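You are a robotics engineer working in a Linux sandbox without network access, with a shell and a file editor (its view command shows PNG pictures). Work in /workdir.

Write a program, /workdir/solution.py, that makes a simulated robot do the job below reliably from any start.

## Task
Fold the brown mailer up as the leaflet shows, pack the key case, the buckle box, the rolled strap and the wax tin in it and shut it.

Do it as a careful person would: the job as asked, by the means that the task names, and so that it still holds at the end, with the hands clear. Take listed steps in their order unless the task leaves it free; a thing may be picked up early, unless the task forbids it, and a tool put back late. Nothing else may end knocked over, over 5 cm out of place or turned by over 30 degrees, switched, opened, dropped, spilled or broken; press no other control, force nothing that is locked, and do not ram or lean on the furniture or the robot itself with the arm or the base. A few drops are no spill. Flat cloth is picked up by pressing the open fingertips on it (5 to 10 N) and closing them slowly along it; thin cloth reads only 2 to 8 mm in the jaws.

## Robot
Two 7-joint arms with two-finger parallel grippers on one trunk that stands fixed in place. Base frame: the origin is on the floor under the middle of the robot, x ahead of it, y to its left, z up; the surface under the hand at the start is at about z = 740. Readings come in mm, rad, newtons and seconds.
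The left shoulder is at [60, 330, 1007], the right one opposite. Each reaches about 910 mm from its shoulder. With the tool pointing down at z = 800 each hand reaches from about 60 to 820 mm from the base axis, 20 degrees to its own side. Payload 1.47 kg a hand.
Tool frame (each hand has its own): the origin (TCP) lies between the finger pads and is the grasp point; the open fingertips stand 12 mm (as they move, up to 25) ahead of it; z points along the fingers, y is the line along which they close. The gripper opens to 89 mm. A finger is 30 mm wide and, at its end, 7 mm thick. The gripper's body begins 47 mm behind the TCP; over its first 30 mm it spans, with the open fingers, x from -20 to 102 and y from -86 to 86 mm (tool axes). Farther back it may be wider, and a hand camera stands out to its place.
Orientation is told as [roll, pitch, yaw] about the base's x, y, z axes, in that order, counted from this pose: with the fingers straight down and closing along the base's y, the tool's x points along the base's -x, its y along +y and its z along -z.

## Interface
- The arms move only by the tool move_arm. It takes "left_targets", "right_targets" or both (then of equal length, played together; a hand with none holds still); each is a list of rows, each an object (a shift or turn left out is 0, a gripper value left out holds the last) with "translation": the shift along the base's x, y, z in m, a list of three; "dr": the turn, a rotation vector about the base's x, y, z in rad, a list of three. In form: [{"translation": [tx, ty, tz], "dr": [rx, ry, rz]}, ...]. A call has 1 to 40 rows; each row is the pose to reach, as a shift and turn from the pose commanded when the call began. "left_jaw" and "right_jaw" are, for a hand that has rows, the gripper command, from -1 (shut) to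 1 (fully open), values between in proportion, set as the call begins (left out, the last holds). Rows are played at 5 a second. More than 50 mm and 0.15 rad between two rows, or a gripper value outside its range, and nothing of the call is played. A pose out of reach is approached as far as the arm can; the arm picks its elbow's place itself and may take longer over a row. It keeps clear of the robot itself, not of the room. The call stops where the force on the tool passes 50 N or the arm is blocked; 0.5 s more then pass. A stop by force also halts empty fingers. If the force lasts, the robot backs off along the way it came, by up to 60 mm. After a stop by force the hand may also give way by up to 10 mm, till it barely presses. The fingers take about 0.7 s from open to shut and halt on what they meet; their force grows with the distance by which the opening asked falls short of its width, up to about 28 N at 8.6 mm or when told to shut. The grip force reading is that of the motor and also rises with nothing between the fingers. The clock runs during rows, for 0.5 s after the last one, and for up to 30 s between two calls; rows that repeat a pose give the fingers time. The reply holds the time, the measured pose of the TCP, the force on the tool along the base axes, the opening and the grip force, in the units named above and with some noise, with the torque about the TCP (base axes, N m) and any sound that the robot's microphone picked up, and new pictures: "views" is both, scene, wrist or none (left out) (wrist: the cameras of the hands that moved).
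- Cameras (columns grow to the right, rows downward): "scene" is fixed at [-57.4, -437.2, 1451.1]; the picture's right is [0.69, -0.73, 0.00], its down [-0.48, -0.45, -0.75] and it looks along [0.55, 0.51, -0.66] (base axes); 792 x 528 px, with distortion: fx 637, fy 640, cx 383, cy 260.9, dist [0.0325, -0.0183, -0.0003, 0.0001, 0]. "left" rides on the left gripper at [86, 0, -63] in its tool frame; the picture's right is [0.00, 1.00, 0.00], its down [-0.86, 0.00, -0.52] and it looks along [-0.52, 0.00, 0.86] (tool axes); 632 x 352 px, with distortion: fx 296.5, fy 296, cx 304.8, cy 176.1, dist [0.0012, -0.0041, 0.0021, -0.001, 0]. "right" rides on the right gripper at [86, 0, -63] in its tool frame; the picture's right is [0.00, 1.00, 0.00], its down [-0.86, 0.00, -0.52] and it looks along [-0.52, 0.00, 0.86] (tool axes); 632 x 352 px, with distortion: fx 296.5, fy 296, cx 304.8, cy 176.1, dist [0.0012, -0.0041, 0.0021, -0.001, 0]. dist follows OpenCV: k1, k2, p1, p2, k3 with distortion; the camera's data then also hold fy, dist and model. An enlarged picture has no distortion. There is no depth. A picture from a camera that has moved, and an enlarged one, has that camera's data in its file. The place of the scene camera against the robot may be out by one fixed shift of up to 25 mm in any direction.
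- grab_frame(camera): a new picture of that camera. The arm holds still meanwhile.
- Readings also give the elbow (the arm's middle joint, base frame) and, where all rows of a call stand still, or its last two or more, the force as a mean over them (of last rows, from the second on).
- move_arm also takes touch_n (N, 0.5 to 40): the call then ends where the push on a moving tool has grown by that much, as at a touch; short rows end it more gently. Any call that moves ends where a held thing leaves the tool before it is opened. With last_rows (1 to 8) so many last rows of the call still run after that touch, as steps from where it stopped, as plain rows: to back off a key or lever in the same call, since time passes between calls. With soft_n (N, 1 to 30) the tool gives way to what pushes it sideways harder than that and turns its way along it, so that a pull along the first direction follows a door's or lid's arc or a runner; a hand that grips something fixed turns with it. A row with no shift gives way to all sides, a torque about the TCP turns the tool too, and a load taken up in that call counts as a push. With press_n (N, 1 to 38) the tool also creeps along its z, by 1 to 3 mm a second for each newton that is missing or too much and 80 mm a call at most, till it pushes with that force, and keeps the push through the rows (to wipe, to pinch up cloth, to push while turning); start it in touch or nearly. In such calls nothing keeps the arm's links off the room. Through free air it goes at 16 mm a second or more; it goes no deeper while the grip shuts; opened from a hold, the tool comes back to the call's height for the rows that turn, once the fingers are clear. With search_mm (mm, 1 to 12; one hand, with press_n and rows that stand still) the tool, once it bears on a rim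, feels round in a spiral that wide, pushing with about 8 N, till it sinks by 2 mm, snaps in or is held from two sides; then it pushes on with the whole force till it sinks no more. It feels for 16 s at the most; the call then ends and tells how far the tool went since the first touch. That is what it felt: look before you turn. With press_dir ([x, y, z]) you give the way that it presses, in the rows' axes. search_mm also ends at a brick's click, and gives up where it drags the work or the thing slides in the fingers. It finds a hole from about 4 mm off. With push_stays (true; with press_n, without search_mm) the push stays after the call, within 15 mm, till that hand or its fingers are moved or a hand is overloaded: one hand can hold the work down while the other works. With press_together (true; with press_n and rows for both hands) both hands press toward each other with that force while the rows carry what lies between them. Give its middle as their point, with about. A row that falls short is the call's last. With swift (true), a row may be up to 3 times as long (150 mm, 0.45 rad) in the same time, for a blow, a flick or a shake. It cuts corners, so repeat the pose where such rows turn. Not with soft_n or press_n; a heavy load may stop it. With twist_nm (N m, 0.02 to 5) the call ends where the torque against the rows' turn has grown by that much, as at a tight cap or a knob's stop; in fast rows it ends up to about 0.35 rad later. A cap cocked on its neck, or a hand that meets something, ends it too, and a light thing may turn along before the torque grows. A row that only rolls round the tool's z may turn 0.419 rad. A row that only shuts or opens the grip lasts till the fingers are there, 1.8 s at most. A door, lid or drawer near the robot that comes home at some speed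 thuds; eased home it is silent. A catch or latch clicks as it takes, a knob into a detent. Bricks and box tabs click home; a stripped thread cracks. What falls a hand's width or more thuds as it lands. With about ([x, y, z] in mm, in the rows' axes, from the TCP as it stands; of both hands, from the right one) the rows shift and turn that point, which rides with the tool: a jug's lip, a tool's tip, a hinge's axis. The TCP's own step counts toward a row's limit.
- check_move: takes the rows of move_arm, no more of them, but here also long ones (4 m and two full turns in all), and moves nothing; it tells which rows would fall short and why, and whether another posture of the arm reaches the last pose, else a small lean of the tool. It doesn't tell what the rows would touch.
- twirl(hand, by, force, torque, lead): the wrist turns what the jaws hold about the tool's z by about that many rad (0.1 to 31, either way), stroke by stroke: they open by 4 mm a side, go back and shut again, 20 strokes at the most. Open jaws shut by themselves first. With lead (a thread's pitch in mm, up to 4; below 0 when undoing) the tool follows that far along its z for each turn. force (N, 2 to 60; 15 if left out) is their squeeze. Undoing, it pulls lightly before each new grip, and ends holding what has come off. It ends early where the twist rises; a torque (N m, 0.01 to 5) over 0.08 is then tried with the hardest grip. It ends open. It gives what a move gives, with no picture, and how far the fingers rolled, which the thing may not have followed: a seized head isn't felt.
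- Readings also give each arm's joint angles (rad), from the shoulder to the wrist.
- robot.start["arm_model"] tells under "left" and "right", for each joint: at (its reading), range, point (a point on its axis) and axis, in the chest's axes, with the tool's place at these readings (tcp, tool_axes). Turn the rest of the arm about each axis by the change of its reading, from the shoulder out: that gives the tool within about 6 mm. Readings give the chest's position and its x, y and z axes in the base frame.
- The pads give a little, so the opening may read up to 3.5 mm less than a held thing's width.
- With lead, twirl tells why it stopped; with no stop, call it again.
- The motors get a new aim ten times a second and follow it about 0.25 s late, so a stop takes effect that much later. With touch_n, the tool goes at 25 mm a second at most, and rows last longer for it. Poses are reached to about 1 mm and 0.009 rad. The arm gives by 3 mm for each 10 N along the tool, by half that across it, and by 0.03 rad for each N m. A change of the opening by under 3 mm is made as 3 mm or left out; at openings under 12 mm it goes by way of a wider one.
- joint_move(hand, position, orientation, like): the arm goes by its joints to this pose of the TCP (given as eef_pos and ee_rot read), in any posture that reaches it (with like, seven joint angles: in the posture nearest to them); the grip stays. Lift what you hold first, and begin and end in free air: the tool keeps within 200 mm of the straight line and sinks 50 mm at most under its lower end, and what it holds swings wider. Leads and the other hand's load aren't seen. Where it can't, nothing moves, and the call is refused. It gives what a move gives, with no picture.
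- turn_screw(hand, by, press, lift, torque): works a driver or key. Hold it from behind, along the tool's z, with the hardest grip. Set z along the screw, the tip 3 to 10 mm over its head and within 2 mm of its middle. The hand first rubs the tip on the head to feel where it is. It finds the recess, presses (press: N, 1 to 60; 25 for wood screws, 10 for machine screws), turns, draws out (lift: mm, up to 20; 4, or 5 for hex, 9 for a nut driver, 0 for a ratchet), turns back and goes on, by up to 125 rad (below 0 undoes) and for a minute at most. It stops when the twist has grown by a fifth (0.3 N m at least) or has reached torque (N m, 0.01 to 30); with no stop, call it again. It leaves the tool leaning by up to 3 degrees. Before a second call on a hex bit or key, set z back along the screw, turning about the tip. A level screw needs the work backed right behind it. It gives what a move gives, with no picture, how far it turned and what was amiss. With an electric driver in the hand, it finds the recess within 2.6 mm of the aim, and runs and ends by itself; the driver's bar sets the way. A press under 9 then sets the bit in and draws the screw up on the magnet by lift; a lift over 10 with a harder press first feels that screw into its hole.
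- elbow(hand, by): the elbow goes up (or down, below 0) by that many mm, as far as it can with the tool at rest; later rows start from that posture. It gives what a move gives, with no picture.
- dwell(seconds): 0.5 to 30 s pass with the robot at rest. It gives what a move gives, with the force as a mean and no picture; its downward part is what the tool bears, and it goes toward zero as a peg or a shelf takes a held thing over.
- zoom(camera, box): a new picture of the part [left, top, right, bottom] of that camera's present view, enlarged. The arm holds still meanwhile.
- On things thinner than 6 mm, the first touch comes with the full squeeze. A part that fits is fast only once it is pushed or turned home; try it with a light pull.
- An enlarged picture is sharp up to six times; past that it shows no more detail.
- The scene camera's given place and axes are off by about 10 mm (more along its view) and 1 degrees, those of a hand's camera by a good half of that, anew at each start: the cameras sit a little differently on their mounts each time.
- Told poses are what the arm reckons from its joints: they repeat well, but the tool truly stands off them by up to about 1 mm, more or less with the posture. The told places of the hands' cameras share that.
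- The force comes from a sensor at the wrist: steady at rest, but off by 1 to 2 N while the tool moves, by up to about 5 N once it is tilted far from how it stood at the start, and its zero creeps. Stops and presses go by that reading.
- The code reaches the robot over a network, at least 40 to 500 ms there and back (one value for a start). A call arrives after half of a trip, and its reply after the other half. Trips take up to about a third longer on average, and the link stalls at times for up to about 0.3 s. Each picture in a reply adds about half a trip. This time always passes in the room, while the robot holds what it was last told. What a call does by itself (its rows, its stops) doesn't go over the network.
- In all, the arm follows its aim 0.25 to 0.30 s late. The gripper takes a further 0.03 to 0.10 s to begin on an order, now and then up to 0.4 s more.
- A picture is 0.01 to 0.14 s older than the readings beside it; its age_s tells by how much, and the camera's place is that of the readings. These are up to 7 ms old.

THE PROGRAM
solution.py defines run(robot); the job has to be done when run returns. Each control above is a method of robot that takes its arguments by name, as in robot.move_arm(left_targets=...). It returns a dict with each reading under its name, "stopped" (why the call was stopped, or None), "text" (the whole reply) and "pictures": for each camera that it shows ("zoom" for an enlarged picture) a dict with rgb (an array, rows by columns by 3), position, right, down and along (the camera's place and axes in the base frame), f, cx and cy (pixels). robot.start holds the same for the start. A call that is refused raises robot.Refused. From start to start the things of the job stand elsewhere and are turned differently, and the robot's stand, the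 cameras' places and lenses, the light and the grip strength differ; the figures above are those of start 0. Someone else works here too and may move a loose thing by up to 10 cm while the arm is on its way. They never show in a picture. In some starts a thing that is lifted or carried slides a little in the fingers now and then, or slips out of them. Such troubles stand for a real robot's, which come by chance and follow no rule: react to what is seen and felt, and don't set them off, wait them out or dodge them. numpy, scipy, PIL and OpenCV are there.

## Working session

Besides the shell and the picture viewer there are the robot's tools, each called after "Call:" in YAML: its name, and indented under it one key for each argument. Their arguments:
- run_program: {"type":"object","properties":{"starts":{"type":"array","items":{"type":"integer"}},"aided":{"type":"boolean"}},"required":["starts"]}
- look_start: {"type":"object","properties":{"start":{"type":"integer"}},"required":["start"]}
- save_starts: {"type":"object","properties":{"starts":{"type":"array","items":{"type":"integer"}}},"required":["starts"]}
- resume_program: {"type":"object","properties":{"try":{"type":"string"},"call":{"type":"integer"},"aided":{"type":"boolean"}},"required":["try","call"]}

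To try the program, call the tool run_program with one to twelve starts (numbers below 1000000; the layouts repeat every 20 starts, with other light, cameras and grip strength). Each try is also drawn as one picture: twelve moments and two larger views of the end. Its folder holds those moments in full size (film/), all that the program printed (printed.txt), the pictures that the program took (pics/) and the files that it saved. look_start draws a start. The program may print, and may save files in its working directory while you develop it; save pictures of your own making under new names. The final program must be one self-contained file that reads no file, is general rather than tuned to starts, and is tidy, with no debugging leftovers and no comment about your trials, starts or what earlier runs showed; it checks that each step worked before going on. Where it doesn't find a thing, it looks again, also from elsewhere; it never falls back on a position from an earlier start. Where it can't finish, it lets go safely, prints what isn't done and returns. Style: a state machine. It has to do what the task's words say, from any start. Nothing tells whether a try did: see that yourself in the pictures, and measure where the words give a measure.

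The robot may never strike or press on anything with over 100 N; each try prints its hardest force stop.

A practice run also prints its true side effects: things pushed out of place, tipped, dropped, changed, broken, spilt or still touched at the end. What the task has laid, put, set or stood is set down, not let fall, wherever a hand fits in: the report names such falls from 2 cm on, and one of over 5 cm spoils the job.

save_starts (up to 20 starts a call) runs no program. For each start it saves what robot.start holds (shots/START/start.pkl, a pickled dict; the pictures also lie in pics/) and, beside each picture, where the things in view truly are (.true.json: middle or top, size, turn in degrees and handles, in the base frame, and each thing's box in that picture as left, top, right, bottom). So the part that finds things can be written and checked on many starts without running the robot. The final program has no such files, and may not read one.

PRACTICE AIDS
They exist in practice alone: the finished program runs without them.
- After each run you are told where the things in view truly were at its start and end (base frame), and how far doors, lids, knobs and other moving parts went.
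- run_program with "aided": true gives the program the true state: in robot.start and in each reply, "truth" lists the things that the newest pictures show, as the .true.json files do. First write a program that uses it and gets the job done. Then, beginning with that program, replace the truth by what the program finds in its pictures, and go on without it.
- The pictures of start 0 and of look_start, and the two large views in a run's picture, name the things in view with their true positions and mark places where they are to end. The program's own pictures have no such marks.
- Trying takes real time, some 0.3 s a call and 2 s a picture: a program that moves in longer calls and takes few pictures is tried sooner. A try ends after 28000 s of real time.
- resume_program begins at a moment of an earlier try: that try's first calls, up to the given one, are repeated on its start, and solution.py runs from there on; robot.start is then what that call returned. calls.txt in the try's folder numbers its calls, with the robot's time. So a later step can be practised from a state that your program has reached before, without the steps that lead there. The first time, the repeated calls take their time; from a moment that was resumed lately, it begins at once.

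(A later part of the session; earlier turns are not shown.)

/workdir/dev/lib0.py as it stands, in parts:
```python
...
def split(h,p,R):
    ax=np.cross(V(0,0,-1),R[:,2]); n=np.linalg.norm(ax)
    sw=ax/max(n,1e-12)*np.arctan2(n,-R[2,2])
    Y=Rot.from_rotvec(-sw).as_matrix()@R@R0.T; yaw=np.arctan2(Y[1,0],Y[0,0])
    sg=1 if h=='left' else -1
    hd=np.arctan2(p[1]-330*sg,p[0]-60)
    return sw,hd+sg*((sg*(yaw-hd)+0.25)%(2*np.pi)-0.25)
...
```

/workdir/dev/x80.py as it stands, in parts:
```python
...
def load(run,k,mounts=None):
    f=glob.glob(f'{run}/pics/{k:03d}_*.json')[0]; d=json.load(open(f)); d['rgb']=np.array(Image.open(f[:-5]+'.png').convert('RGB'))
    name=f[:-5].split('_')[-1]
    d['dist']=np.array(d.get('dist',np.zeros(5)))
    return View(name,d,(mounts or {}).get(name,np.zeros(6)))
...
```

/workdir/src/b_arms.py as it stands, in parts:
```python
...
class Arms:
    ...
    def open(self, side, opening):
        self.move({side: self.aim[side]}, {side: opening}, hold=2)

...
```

```bash
cd /workdir && cat > dev/align.py <<'E'
import sys,pickle,re,difflib,numpy as np
def calls(r):
    L=[l.split() for l in open(f'/workdir/runs/{r}/calls.txt') if re.match(r'\d+ ',l)]
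    t=np.array([float(l[1]) for l in L]); return [l[3] for l in L],np.diff(np.append(0,t)),t
a,b=sys.argv[1:3]; ka,da,ta=calls(a); kb,db,tb=calls(b)
tag={e['n']:e['tag'] for e in pickle.load(open(f'/workdir/runs/{b}/log.pkl','rb'))}
n,m=len(ka),len(kb); C=np.zeros((n+1,m+1)); C[:,0]=np.arange(n+1)*1.5; C[0]=np.arange(m+1)*1.5
def cost(i,j): return 9 if ka[i]!=kb[j] else (min(2.5,abs(da[i]-db[j])) if ka[i] in('move_arm','dwell') else 0)
for i in range(n):
    for j in range(m): C[i+1,j+1]=min(C[i,j]+cost(i,j),C[i,j+1]+1.5,C[i+1,j]+1.5)
i,j=n,m; P=[]
while i and j:
    if abs(C[i,j]-C[i-1,j-1]-cost(i-1,j-1))<1e-9: P.append((i-1,j-1)); i-=1;j-=1
    elif abs(C[i,j]-C[i-1,j]-1.5)<1e-9: P.append((i-1,None)); i-=1
    else: P.append((None,j-1)); j-=1
for i,j in P[::-1]:
    if i is not None and j is not None and ka[i]=='move_arm' and abs(da[i]-db[j])>0.55 and 'roll' not in tag.get(j+1,''): print(i+1,j+1,tag.get(j+1),'%.1f vs %.1f'%(da[i],db[j]))
    if j is None: print(i+1,'extra',ka[i],'%.1f'%da[i])
E
head -3 runs/091_start149/calls.txt; python3 dev/align.py 091_start149 100_start149; echo; python3 dev/align.py 091_start156 100_start156
```

```text
1 0.1 s grab_frame
2 0.3 s grab_frame
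3 0.4 s grab_frame
24 24 place the blank 5.5 vs 4.2
37 37 place the blank 2.2 vs 1.4
41 41 place the blank 1.3 vs 2.8
42 42 place the blank 2.3 vs 1.5
62 extra move_arm 1.4
64 extra move_arm 1.5
123 122 raise the front wall 2.0 vs 2.9
124 123 place it for the sides 2.6 vs 3.4
137 136 place it for the sides 1.8 vs 2.7
158 157 fold the left ears in 9.3 vs 8.4
176 175 fold the right ears in 2.2 vs 2.8
215 extra move_arm 1.4
351 411 place it for packing 2.4 vs 3.2
467 527 fold the wings in 1.3 vs 2.0
512 572 shut the lid 2.6 vs 1.9
513 573 shut the lid 4.0 vs 4.6

62 extra move_arm 1.4
102 extra move_arm 1.4
160 158 fold the left ears in 1.6 vs 2.4
164 162 fold the left ears in 3.3 vs 4.0
175 173 fold the right ears in 2.2 vs 2.8
178 176 fold the right ears in 2.2 vs 3.0
201 199 lift the left side 2.6 vs 3.4
226 224 lift the right side 3.8 vs 3.0
377 extra joint_move 1.2
378 extra move_arm 1.6
379 extra joint_move 5.8
380 extra dwell 1.1
381 extra grab_frame 0.1
382 extra joint_move 3.5
383 extra move_arm 1.2
384 extra grab_frame 0.0
385 extra move_arm 1.6
386 extra grab_frame 0.1
387 extra move_arm 1.2
388 extra move_arm 2.0
389 extra move_arm 1.8
390 extra move_arm 1.8
391 extra move_arm 2.7
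392 extra move_arm 1.0
393 extra move_arm 1.2
394 extra move_arm 0.8
395 extra move_arm 1.8
396 extra joint_move 1.0
397 extra dwell 1.0
398 extra grab_frame 0.1
399 extra joint_move 5.0
400 extra dwell 1.1
401 extra grab_frame 0.0
416 399 pack the key case 4.6 vs 5.4
422 405 pack the key case 1.4 vs 2.0
424 407 pack the key case 2.0 vs 2.8
429 412 pack the buckle box 2.2 vs 2.9
432 415 pack the buckle box 1.4 vs 2.2
526 509 fold the wings in 4.2 vs 3.6
554 537 shut the lid 3.9 vs 4.6
557 extra move_arm 0.9
563 545 check the box 1.9 vs 1.2
```

```bash
cd /workdir && cat > solution.py <<'E'
def run(robot):
    print(robot.start["text"][:700])
E
sed -n 18,45p runs/091_start149/calls.txt | tr '\n' ';'; echo; sed -n 1,30p runs/100_start149/trace.txt | cut -c1-200; sed -n 548,566p runs/091_start156/calls.txt | tr '\n' ';'; tail -32 runs/100_start156/trace.txt | cut -c1-160
```

```text
18 31.6 s dwell;19 31.6 s grab_frame;20 35.6 s joint_move;21 36.7 s dwell;22 36.7 s grab_frame;23 41.6 s joint_move;24 47.1 s move_arm;25 48.5 s joint_move;26 49.6 s dwell;27 49.7 s grab_frame;28 51.1 s joint_move;29 52.2 s dwell;30 52.3 s grab_frame;31 55.6 s joint_move;32 58.5 s joint_move;33 60.1 s move_arm;34 60.2 s grab_frame;35 60.4 s grab_frame;36 62.3 s move_arm;37 64.5 s move_arm;38 66.5 s move_arm;39 68.7 s move_arm;40 70.1 s move_arm;41 71.4 s move_arm;42 73.7 s move_arm;43 75.7 s move_arm;44 78.7 s joint_move;45 79.8 s dwell;
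0 t0 L[0 0 0]w89 R[0 0 0]w89 (350,283,-0) 32/0 
== survey the table at call 0 t0
   survey [349.9 283.1  32.5] misfit 0.001 5.8s err [-0.1  0.1  0.5] 
== place the blank at call 23 t43
   look [349.6 283.4  32.4] misfit 0.001 0.3s err [-0.4  0.4  0.4] 
33 t60 L[0 -0 0]w0 R[0 -0 -0]w0 (350,283,-0) 32/0 
   look [349.5 283.1  32.4] misfit 0.001 0.4s err [-0.5  0.1  0.4] 
   goal [427.5 217.1  24.4]
38 t66 L[0 -0 -0]w0 R[0 -0 -0]w0 (350,283,-0) 32/0  STOP stopped in row 7 (left hand): the force on the tool changed by as much as was asked; the c
39 t68 L[0 -0 0]w0 R[-0 -0 0]w0 (350,283,-0) 32/0  STOP stopped in row 11 (right hand): the force on the tool changed by as much as was asked; the
40 t70 L[-0 1 2]w0 R[-1 -2 3]w0 (350,283,-0) 32/0 
41 t72 L[-1 2 3]w0 R[0 1 2]w0 (427,216,0) 25/0 
42 t74 L[1 -0 -0]w0 R[0 -0 -0]w0 (427,216,0) 25/0 
== raise the back wall at call 42 t74
   look [426.9 216.6  24.9] misfit 0.001 0.4s err [-0.1  0.6 -0.1] 
52 t93 L[-0 -0 -0]w60 R[0 -0 0]w0 (427,216,0) 25/0 
   look [427.  216.4  24.9] misfit 0.002 0.4s err [ 0.   0.4 -0.1] 
57 t98 L[0 -0 -0]w60 R[-2 -0 18]w0 (427,216,-0) 25/0 
58 t100 L[0 -0 -0]w60 R[-1 -1 27]w0 (427,216,-0) 25/0 
60 t103 L[-0 0 3]w60 R[-1 -1 26]w0 (427,216,-0) 25/0 
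61 t106 L[10 2 1]w62 R[-2 -1 27]w0 (427,216,-0) 25/0 
62 t107 L[6 2 1]w62 R[-2 -1 27]w0 (427,216,-0) 25/0 
64 t110 L[8 3 -0]w62 R[-2 -1 27]w0 (427,216,-0) 25/0 back=2 lid=2
65 t112 L[7 2 -0]w62 R[-2 -1 27]w0 (427,216,-0) 25/0 back=4 lid=4 LW=3
66 t114 L[7 2 0]w62 R[-2 -1 27]w0 (427,216,-0) 25/0 back=7 lid=8
67 t116 L[7 2 1]w62 R[-2 -1 27]w0 (427,216,-0) 25/0 back=13 lid=13
68 t119 L[6 3 2]w62 R[-2 -1 27]w0 (427,216,-0) 25/0 back=21 lid=16
69 t122 L[6 3 2]w62 R[-2 -1 27]w0 (427,216,-0) 25/0 
70 t126 L[0 0 -0]w60 R[-2 -1 27]w0 (427,216,-0) 25/0 back=5 lid=2 LW=1
71 t127 L[3 -0 0]w61 R[-2 -1 27]w0 (427,216,-0) 25/0 
548 1041.1 s move_arm;549 1043.9 s move_arm;550 1046.9 s move_arm;551 1048.9 s move_arm;552 1051.6 s move_arm;553 1053.4 s move_arm;554 1057.3 s move_arm;555 1059.3 s move_arm;556 1062.1 s move_arm;557 1063.0 s move_arm;558 1065.4 s move_arm;559 1066.8 s move_arm;560 1072.8 s move_arm;561 1074.8 s move_arm;562 1075.8 s move_arm;563 1077.7 s move_arm;564 1078.5 s move_arm;565 1084.1 s dwell;566 1086.3 s move_arm;   MOVED wax tin [481.0, 145.0, 752.0] -> [477.0, 144.0, 752.0] -33.0 0
509 t979 L[1 -0 1]w0 R[1 -0 0]w14 (499,149,-0) 22/0 back=91 lid=41
510 t984 L[-0 -0 4]w0 R[1 -0 0]w14 (499,149,-0) 22/0 lid=67
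511 t987 L[1 -0 0]w0 R[1 -0 0]w14 (498,149,-0) 23/0 lid=50
== fold the tuck at call 511 t987
512 t988 L[-0 -0 0]w56 R[1 -0 1]w14 (498,149,-0) 23/0 
   look [498.1 148.7  22.8] misfit 0.002 0.5s err [ 0.1 -0.3 -0.2] {'lid': (55, 50)}
518 t999 L[1 -0 0]w56 R[1 -1 1]w14 (497,149,-0) 23/0 
519 t1001 L[0 -0 -0]w56 R[1 -1 1]w50 (497,149,-0) 23/0 
520 t1003 L[0 -0 -0]w56 R[1 -1 1]w3 (497,148,-0) 23/0 lid=44
521 t1005 L[4 0 0]w56 R[-3 -1 4]w3 (496,148,-0) 23/0 
522 t1012 L[6 -0 -1]w56 R[-6 -2 5]w3 (496,148,-0) 24/0 lid=46 tuck=95
524 t1019 L[1 -0 -0]w56 R[0 -1 2]w3 (496,148,-0) 23/0 tuck=52
525 t1021 L[0 -0 -0]w56 R[0 -1 1]w24 (496,148,-0) 23/0 
== shut the lid at call 526 t1023
   look [494.5 148.1  22.8] misfit 0.002 0.5s err [-1.5  0.1 -0.2] 
530 t1031 L[0 -0 -0]w56 R[0 -0 0]w54 (496,148,-0) 23/0 
531 t1034 L[0 -0 -0]w56 R[0 -0 1]w54 (496,148,-0) 23/0 lid=50 tuck=66
532 t1037 L[3 -1 -1]w56 R[-2 0 3]w55 (497,148,-0) 23/0 lid=53 tuck=84
533 t1040 L[4 0 0]w56 R[-3 1 2]w55 (497,148,-0) 23/0 tuck=111
534 t1042 L[3 0 1]w56 R[-2 -1 4]w55 (496,148,-0) 23/0 lid=58
535 t1045 L[1 -0 -0]w56 R[2 -0 3]w56 (495,147,-0) 23/0 lid=64 tuck=110
536 t1047 L[0 -0 -0]w56 R[-0 -1 5]w56 (495,147,-0) 23/0 lid=68 tuck=108
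537 t1051 L[0 -0 -0]w56 R[-0 -1 4]w56 (495,147,-0) 23/0 
538 t1053 L[0 -0 0]w56 R[1 -0 1]w54 (494,146,-0) 23/0 lid=70 tuck=102 STOP stopped in row 5 (right hand): the held thing left the tool; the commanded pose is no
539 t1056 L[0 -0 -0]w56 R[1 -1 4]w54 (494,146,-0) 23/0 lid=79 tuck=99
540 t1058 L[0 -0 -0]w56 R[0 -0 0]w54 (494,146,-0) 23/0 
541 t1059 L[0 -0 0]w56 R[1 -0 0]w0 (494,146,-0) 23/0 
542 t1065 L[0 -0 -0]w56 R[1 -1 3]w0 (493,146,-0) 22/0 lid=91 tuck=89
543 t1067 L[0 -0 -0]w56 R[0 -0 0]w0 (493,146,-0) 22/0 
== check the box at call 543 t1067
   measure [492.3 145.7  22.3] misfit 0.004 5.2s err [-0.7 -0.3  0.3] 
```

Call:
resume_program:
  try: "091_start149"
  call: 64

```text
start 149: the program ran to its end; ended at 110 s after 0 calls; force stops 1, the hardest at 50 N; side effects: mailer is still touched; mailer left dust is still touched; picture: runs/101_start149/film.png
truly, at the start (base frame, mm): brown mailer middle [350.0, 283.0, 741.0], turned -58.0 degrees; key case middle [510.0, -146.0, 758.0], turned -135.0 degrees; brown mailer inside top [353.0, 285.0, 743.0], turned -58.0 degrees; buckle box middle [447.0, -79.0, 759.0], turned -135.0 degrees; rolled strap middle [378.0, -147.0, 759.0], turned -135.0 degrees; wax tin middle [439.0, -217.0, 758.0], turned -135.0 degrees; brown mailer right outer wall middle [422.0, 169.0, 741.0], turned to 0.0 degrees (shut 90.0, open 0.0); spares board middle [443.0, -139.0, 744.0], turned -135.0 degrees; brown mailer back wall middle [431.0, 334.0, 741.0], turned to -0.0 degrees (shut 90.0, open 0.0); brown mailer right back ear middle [498.0, 225.0, 741.0], turned to 0.0 degrees (shut 90.0, open 0.0); brown mailer right wall top middle [441.0, 140.0, 741.0], turned to 0.0 degrees (shut 90.0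, open 0.0); brown mailer front wall middle [269.0, 232.0, 741.0], turned to 0.0 degrees (shut 90.0, open 0.0); brown mailer right front ear middle [339.0, 124.0, 741.0], turned to -0.0 degrees (shut 90.0, open 0.0); brown mailer right inner wall middle [459.0, 111.0, 741.0], turned to 0.0 degrees (shut 90.0, open 0.0); brown mailer lid middle [510.0, 385.0, 741.0], turned to -0.0 degrees (shut 90.0, open 0.0); brown mailer right lid wing middle [573.0, 288.0, 741.0], turned to 0.0 degrees (shut 90.0, open 0.0)
truly, at the end (base frame, mm): brown mailer middle [416.0, 220.0, 741.0], turned -66.0 degrees; key case middle [510.0, -146.0, 758.0], turned -135.0 degrees; brown mailer inside top [419.0, 222.0, 743.0], turned -66.0 degrees; buckle box middle [447.0, -79.0, 759.0], turned -135.0 degrees; rolled strap middle [378.0, -147.0, 759.0], turned -135.0 degrees; wax tin middle [439.0, -217.0, 758.0], turned -135.0 degrees; brown mailer left lid wing middle [542.0, 404.0, 741.0], turned to -0.0 degrees (shut 90.0, open 0.0); brown mailer front wall middle [329.0, 181.0, 741.0], turned to 0.0 degrees (shut 90.0, open 0.0); brown mailer lid middle [588.0, 298.0, 741.0], turned to -0.0 degrees (shut 90.0, open 0.0); brown mailer left back ear middle [448.0, 376.0, 742.0], turned to 0.2 degrees (shut 90.0, open 0.0); brown mailer tuck flap middle [671.0, 335.0, 741.0], turned to 0.0 degrees (shut 90.0, open 0.0); brown mailer right front ear middle [383.0, 64.0, 742.0], turned to 0.2 degrees (shut 90.0, open 0.0); brown mailer right outer wall middle [471.0, 97.0, 741.0], turned to 0.0 degrees (shut 90.0, open 0.0); brown mailer back wall middle [503.0, 259.0, 741.0], turned to -0.0 degrees (shut 90.0, open 0.0); brown mailer left outer wall middle [360.0, 343.0, 742.0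], turned to 0.0 degrees (shut 90.0, open 0.0); brown mailer right wall top middle [486.0, 65.0, 742.0], turned to 0.0 degrees (shut 90.0, open 0.0)
truly, parts that move: brown mailer right outer wall turns from 90 (shut) to 0 (open) degrees: 0 at the start, 0 to 0 on the way, 0 at the end; brown mailer back wall turns from 90 (shut) to 0 (open) degrees: -0 at the start, -0 to -0 on the way, -0 at the end; brown mailer right back ear turns from 90 (shut) to 0 (open) degrees: 0 at the start, 0 to 0 on the way, 0 at the end; brown mailer right wall top turns from 90 (shut) to 0 (open) degrees: 0 at the start, 0 to 0 on the way, 0 at the end; brown mailer front wall turns from 90 (shut) to 0 (open) degrees: 0 at the start, 0 to 0 on the way, 0 at the end; brown mailer right front ear turns from 90 (shut) to 0 (open) degrees: -0 at the start, -0 to 0.2 on the way, 0.2 at the end; brown mailer right inner wall turns from 90 (shut) to 0 (open) degrees: 0 at the start, 0 to 0 on the way, 0 at the end; brown mailer lid turns from 90 (shut) to 0 (open) degrees: -0 at the start, -0 to -0 on the way, -0 at the end
t: 109.8
left_eef_pos: [561.8, 403.1, 763.5]
left_ee_rot: [-0.091, 0.0, -0.808]
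left_force: [7.0, 5.6, 0.9]
left_mean force: [6.82, 5.76, 0.87]
left_moment: [0.16, -0.11, 0.05]
left_gripper_width: 62.1
left_finger_force: 4.3
left_joint angles: [-0.202, 0.482, 0.042, 2.016, 0.047, 0.721, 2.133]
left_elbow: [239.0, 364.1, 1242.1]
right_eef_pos: [375.5, 197.8, 767.1]
right_ee_rot: [0.382, 0.208, -1.348]
right_force: [-2.8, -2.8, 28.6]
right_mean force: [-2.72, -2.85, 28.6]
right_moment: [-0.28, -0.17, -0.03]
right_gripper_width: 0.0
right_finger_force: 19.3
right_joint angles: [1.019, 0.602, -0.014, 1.97, -0.663, 0.195, -0.115]
right_elbow: [169.9, -151.9, 1218.9]
left joints allow a turn about
```

Call:
resume_program:
  try: "091_start149"
  call: 41

```text
start 149: the program ran to its end; ended at 71 s after 0 calls; force stops 1, the hardest at 50 N; side effects: none; picture: runs/102_start149/film.png
truly, at the start (base frame, mm): brown mailer middle [350.0, 283.0, 741.0], turned -58.0 degrees; key case middle [510.0, -146.0, 758.0], turned -135.0 degrees; brown mailer inside top [353.0, 285.0, 743.0], turned -58.0 degrees; buckle box middle [447.0, -79.0, 759.0], turned -135.0 degrees; rolled strap middle [378.0, -147.0, 759.0], turned -135.0 degrees; wax tin middle [439.0, -217.0, 758.0], turned -135.0 degrees; brown mailer right outer wall middle [422.0, 169.0, 741.0], turned to 0.0 degrees (shut 90.0, open 0.0); spares board middle [443.0, -139.0, 744.0], turned -135.0 degrees; brown mailer back wall middle [431.0, 334.0, 741.0], turned to -0.0 degrees (shut 90.0, open 0.0); brown mailer right back ear middle [498.0, 225.0, 741.0], turned to 0.0 degrees (shut 90.0, open 0.0); brown mailer right wall top middle [441.0, 140.0, 741.0], turned to 0.0 degrees (shut 90.0, open 0.0); brown mailer front wall middle [269.0, 232.0,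 741.0], turned to 0.0 degrees (shut 90.0, open 0.0); brown mailer right front ear middle [339.0, 124.0, 741.0], turned to -0.0 degrees (shut 90.0, open 0.0); brown mailer right inner wall middle [459.0, 111.0, 741.0], turned to 0.0 degrees (shut 90.0, open 0.0); brown mailer lid middle [510.0, 385.0, 741.0], turned to -0.0 degrees (shut 90.0, open 0.0); brown mailer right lid wing middle [573.0, 288.0, 741.0], turned to 0.0 degrees (shut 90.0, open 0.0)
truly, at the end (base frame, mm): brown mailer middle [365.0, 269.0, 741.0], turned -59.0 degrees; key case middle [510.0, -146.0, 758.0], turned -135.0 degrees; brown mailer inside top [369.0, 271.0, 743.0], turned -59.0 degrees; buckle box middle [447.0, -79.0, 759.0], turned -135.0 degrees; rolled strap middle [378.0, -147.0, 759.0], turned -135.0 degrees; wax tin middle [439.0, -217.0, 758.0], turned -135.0 degrees; brown mailer left back ear middle [380.0, 428.0, 742.0], turned to 0.0 degrees (shut 90.0, open 0.0); brown mailer right front ear middle [351.0, 110.0, 742.0], turned to 0.2 degrees (shut 90.0, open 0.0); brown mailer right wall top middle [453.0, 123.0, 741.0], turned to 0.0 degrees (shut 90.0, open 0.0); brown mailer left wall top middle [278.0, 415.0, 741.0], turned to 0.0 degrees (shut 90.0, open 0.0); brown mailer right outer wall middle [435.0, 153.0, 741.0], turned to -0.0 degrees (shut 90.0, open 0.0); brown mailer left outer wall middle [296.0, 385.0, 741.0], turned to 0.0 degrees (shut 90.0, open 0.0); brown mailer right inner wall middle [470.0, 94.0, 742.0], turned to 0.0 degrees (shut 90.0, open 0.0); brown mailer left inner wall middle [260.0, 444.0, 741.0], turned to -0.0 degrees (shut 90.0, open 0.0); brown mailer left lid wing middle [469.0, 466.0, 742.0], turned to 0.0 degrees (shut 90.0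, open 0.0); brown mailer back wall middle [447.0, 318.0, 742.0], turned to -0.0 degrees (shut 90.0, open 0.0)
truly, parts that move: brown mailer right outer wall turns from 90 (shut) to 0 (open) degrees: 0 at the start, 0 to 0 on the way, -0 at the end; brown mailer back wall turns from 90 (shut) to 0 (open) degrees: -0 at the start, -0 to -0 on the way, -0 at the end; brown mailer right back ear turns from 90 (shut) to 0 (open) degrees: 0 at the start, 0 to 0 on the way, 0 at the end; brown mailer right wall top turns from 90 (shut) to 0 (open) degrees: 0 at the start, 0 to 0 on the way, 0 at the end; brown mailer front wall turns from 90 (shut) to 0 (open) degrees: 0 at the start, 0 to 0 on the way, 0 at the end; brown mailer right front ear turns from 90 (shut) to 0 (open) degrees: -0 at the start, -0 to 0.2 on the way, 0.2 at the end; brown mailer right inner wall turns from 90 (shut) to 0 (open) degrees: 0 at the start, 0 to 0 on the way, 0 at the end; brown mailer lid turns from 90 (shut) to 0 (open) degrees: -0 at the start, -0 to -0 on the way, -0 at the end
t: 71.4
left_eef_pos: [350.8, 453.9, 764.2]
left_ee_rot: [-0.005, -0.002, -2.606]
left_force: [-0.2, 0.2, 0.0]
left_moment: [0.0, 0.01, 0.0]
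left_gripper_width: 0.0
left_finger_force: 22.0
left_joint angles: [-0.445, -0.033, 0.044, 2.8, -0.01, 0.377, 0.141]
left_elbow: [100.1, 345.9, 1301.9]
right_eef_pos: [380.1, 83.9, 763.8]
right_ee_rot: [-0.004, 0.0, -2.592]
right_force: [-0.3, 0.0, 0.0]
right_moment: [-0.01, -0.03, -0.01]
right_gripper_width: 0.0
right_finger_force: 19.7
right_joint angles: [0.908, 0.485, 0.003, 2.028, 0.003, 0.628, 0.36]
right_elbow: [172.3, -186.0, 1242.2]
left joints allow a turn about the tool's z of: [3.142, -2.793]
right joints allow a turn about the tool's z of:
```

```bash
cd /workdir && grep -n "def drag" -A14 src_079/e_job.py; python3 - <<'E'
import pickle,glob,numpy as np
for r in sorted(glob.glob('/workdir/runs/[01]*')):
    k=int(r.split('/')[-1][:3])
    if k<60: continue
    try: log=pickle.load(open(r+'/log.pkl','rb'))
    except Exception: continue
    L=[e for e in log if e['tag']=='place the blank' and e['what']=='move_arm']
    if len(L)<3: continue
    a,b=L[-3],L[-2]
    print(r.split('/')[-1],'fz',[round(x[h+'_force'][2]) for x in (a,b) for h in('left','right')],'q4 %.2f'%a['left_joint angles'][3],'moved',np.round(np.subtract(b['box']['centre'],a['box']['centre'])[:2]),'err',np.round(np.array(L[-1]['box']['centre'][:2])-L[-1]['belief'][0][:2]),b.get('stopped') or '')
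E
```

```text
205:    def drag(self):
206-        """Slides the flat blank along with a fingertip in each of two opposite notches."""
207-        arms = self.arms
208-        self.approach({side: in_notch(side, 8, 15) for side in HAND}, {LEFT: 0, RIGHT: 0})
209-        place, way = self.goal_frame(FOR_WALLS)
210-        arms.move({side: [in_notch(side, 8, -1), in_notch(side, 0.5, -1)] for side in HAND}, step=5, hold=1)
211-        arms.move({side: [frame @ in_notch(side, 0.5, -1) for frame in way] for side in HAND}, step=15, hold=1)
212-        self.adopt(self.mailer.moved(place))
213-        arms.move({side: [in_notch(side, 6, 2), in_notch(side, 6, 60)] for side in HAND}, step=20)
214-
215-    def shift(self, station):
216-        """Slides the mailer along by its front wall."""
217-        arms, grip = self.arms, fingers(vec(-64.5, 30, 30), lean(-X, 1), -Y)
218-        self.approach({RIGHT: grip + Z * 55}, {RIGHT: 34})
219-        place, way = self.goal_frame(station)
062_start60 fz [0, 3, 0, 3] q4 2.44 moved [-12.  15.] err [ 0. -1.] 
062_start61 fz [3, 0, 3, 0] q4 1.31 moved [-79. -41.] err [ 0. -1.] 
062_start64 fz [2, 0, 3, 1] q4 2.42 moved [ 24. -71.] err [0. 1.] 
062_start67 fz [4, 4, 6, 3] q4 2.52 moved [  57. -110.] err [-2.  1.] 
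062_start68 fz [0, 0, 0, 0] q4 2.18 moved [ 37. -30.] err [0. 0.] 
062_start69 fz [0, 3, 2, 3] q4 2.85 moved [ 78. -72.] err [-2. -2.] 
062_start72 fz [2, 5, 3, 7] q4 2.29 moved [ 48. -10.] err [ 0. -2.] 
062_start73 fz [3, 3, 3, 3] q4 2.39 moved [ 33. -49.] err [-1.  1.] 
062_start74 fz [0, 3, 0, 3] q4 2.63 moved [ 30. -76.] err [0. 0.] 
062_start75 fz [3, 4, 4, 3] q4 2.69 moved [115.  28.] err [ 0. -1.] 
062_start76 fz [0, 3, 0, 3] q4 2.02 moved [-5. 86.] err [ 0. -1.] 
062_start77 fz [0, 3, 3, 5] q4 1.97 moved [-17. -20.] err [ 1. -2.] 
069_start81 fz [0, 2, 0, 4] q4 1.32 moved [-81. -42.] err [-1. -0.] 
069_start82 fz [2, 4, 3, 3] q4 2.56 moved [14. 70.] err [ 0. -1.] 
069_start83 fz [2, 3, 4, 3] q4 2.41 moved [  1. -35.] err [0. 1.] 
069_start85 fz [2, 0, 3, 0] q4 2.00 moved [  16. -115.] err [0. 1.] 
069_start86 fz [2, 4, 3, 4] q4 2.17 moved [24. 52.] err [ 1. -2.] 
069_start87 fz [0, 4, 0, 3] q4 2.52 moved [  58. -111.] err [-1.  0.] 
069_start89 fz [0, 3, 0, 3] q4 2.85 moved [ 78. -75.] err [-1. -1.] 
069_start90 fz [0, 3, 0, 3] q4 2.45 moved [ 32. -25.] err [0. 1.] 
069_start98 fz [0, 4, 0, 3] q4 2.59 moved [106. -85.] err [-2. -1.] 
069_start99 fz [0, 0, 0, 0] q4 1.86 moved [-76. -49.] err [2. 1.] 
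072_start100 fz [0, 3, 0, 3] q4 2.44 moved [-12.  15.] err [ 1. -1.] 
072_start102 fz [2, 3, 3, 3] q4 2.55 moved [15. 70.] err [0. 0.] 
072_start103 fz [3, 0, 4, 0] q4 2.41 moved [  1. -36.] err [0. 0.] 
072_start104 fz [2, 4, 3, 3] q4 2.41 moved [ 22. -66.] err [-0.  0.] 
072_start105 fz [0, 2, 0, 4] q4 2.01 moved [  13. -103.] err [0. 1.] 
072_start107 fz [0, 1, 0, 0] q4 2.52 moved [  58. -111.] err [-1.  0.] 
072_start108 fz [0, 0, 0, 0] q4 2.17 moved [ 37. -29.] err [0. 1.] 
072_start109 fz [0, 0, 0, 2] q4 2.85 moved [ 77. -57.] err [-1. -1.] 
072_start111 fz [2, 3, 3, 3] q4 2.15 moved [ 46. -27.] err [-0.  1.] 
072_start114 fz [3, 3, 3, 2] q4 2.63 moved [ 30. -78.] err [0. 0.] 
072_start116 fz [2, 3, 3, 7] q4 2.02 moved [-5. 86.] err [ 0. -1.] 
072_start117 fz [0, 4, 0, 7] q4 1.96 moved [-17. -12.] err [ 0. -1.] 
081_start135 fz [0, 0, 0, 4] q4 2.69 moved [58. 12.] err [-57. -16.] 
082_start109 fz [3, 3, 3, 2] q4 2.85 moved [ 79. -74.] err [-0. -1.] 
082_start135 fz [2, 3, 4, 2] q4 2.69 moved [116.  23.] err [ 0. -0.] 
082_start35 fz [3, 3, 4, 3] q4 2.69 moved [116.  26.] err [-1. -1.] 
082_start98 fz [2, 3, 3, 3] q4 2.59 moved [105. -85.] err [-3. -1.] 
083_start124 fz [2, 3, 3, 4] q4 2.42 moved [ 21. -61.] err [-1.  1.] 
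083_start134 fz [2, 3, 4, 3] q4 2.63 moved [ 29. -76.] err [-1.  1.] 
083_start135 fz [3, 4, 4, 1] q4 2.69 moved [114.  29.] err [-1.  0.] 
083_start136 fz [2, 3, 3, 3] q4 2.02 moved [-5. 87.] err [0. 0.] 
083_start137 fz [2, 2, 3, 4] q4 1.96 moved [-18. -20.] err [ 0. -2.] 
083_start139 fz [2, 3, 4, 3] q4 1.86 moved [-77. -48.] err [2. 0.] 
090_start135 fz [3, 4, 4, 1] q4 2.70 moved [115.  25.] err [0. 0.] 
090_start136 fz [2, 3, 3, 3] q4 2.02 moved [-5. 86.] err [ 0. -1.] 
090_start68 fz [2, 3, 3, 4] q4 2.17 moved [ 37. -29.] err [-1.  1.] 
090_start72 fz [2, 2, 3, 3] q4 2.28 moved [ 48. -10.] err [ 0. -2.] 
092_start149 fz [2, 3, 3, 2] q4 2.85 moved [ 77. -67.] err [-1. -1.] 
092_start152 fz [2, 3, 2, 3] q4 2.29 moved [48. -8.] err [0. 0.] 
100_start135 fz [2, 3, 4, 2] q4 2.69 moved [114.  25.] err [-1.  0.] 
100_start149 fz [2, 3, 3, 2] q4 2.85 moved [ 77. -67.] err [-0. -1.] 
100_start152 fz [2, 2, 3, 3] q4 2.28 moved [48. -9.] err [ 0. -1.] 
100_start156 fz [2, 2, 3, 3] q4 2.02 moved [-4. 86.] err [ 1. -1.] 
```

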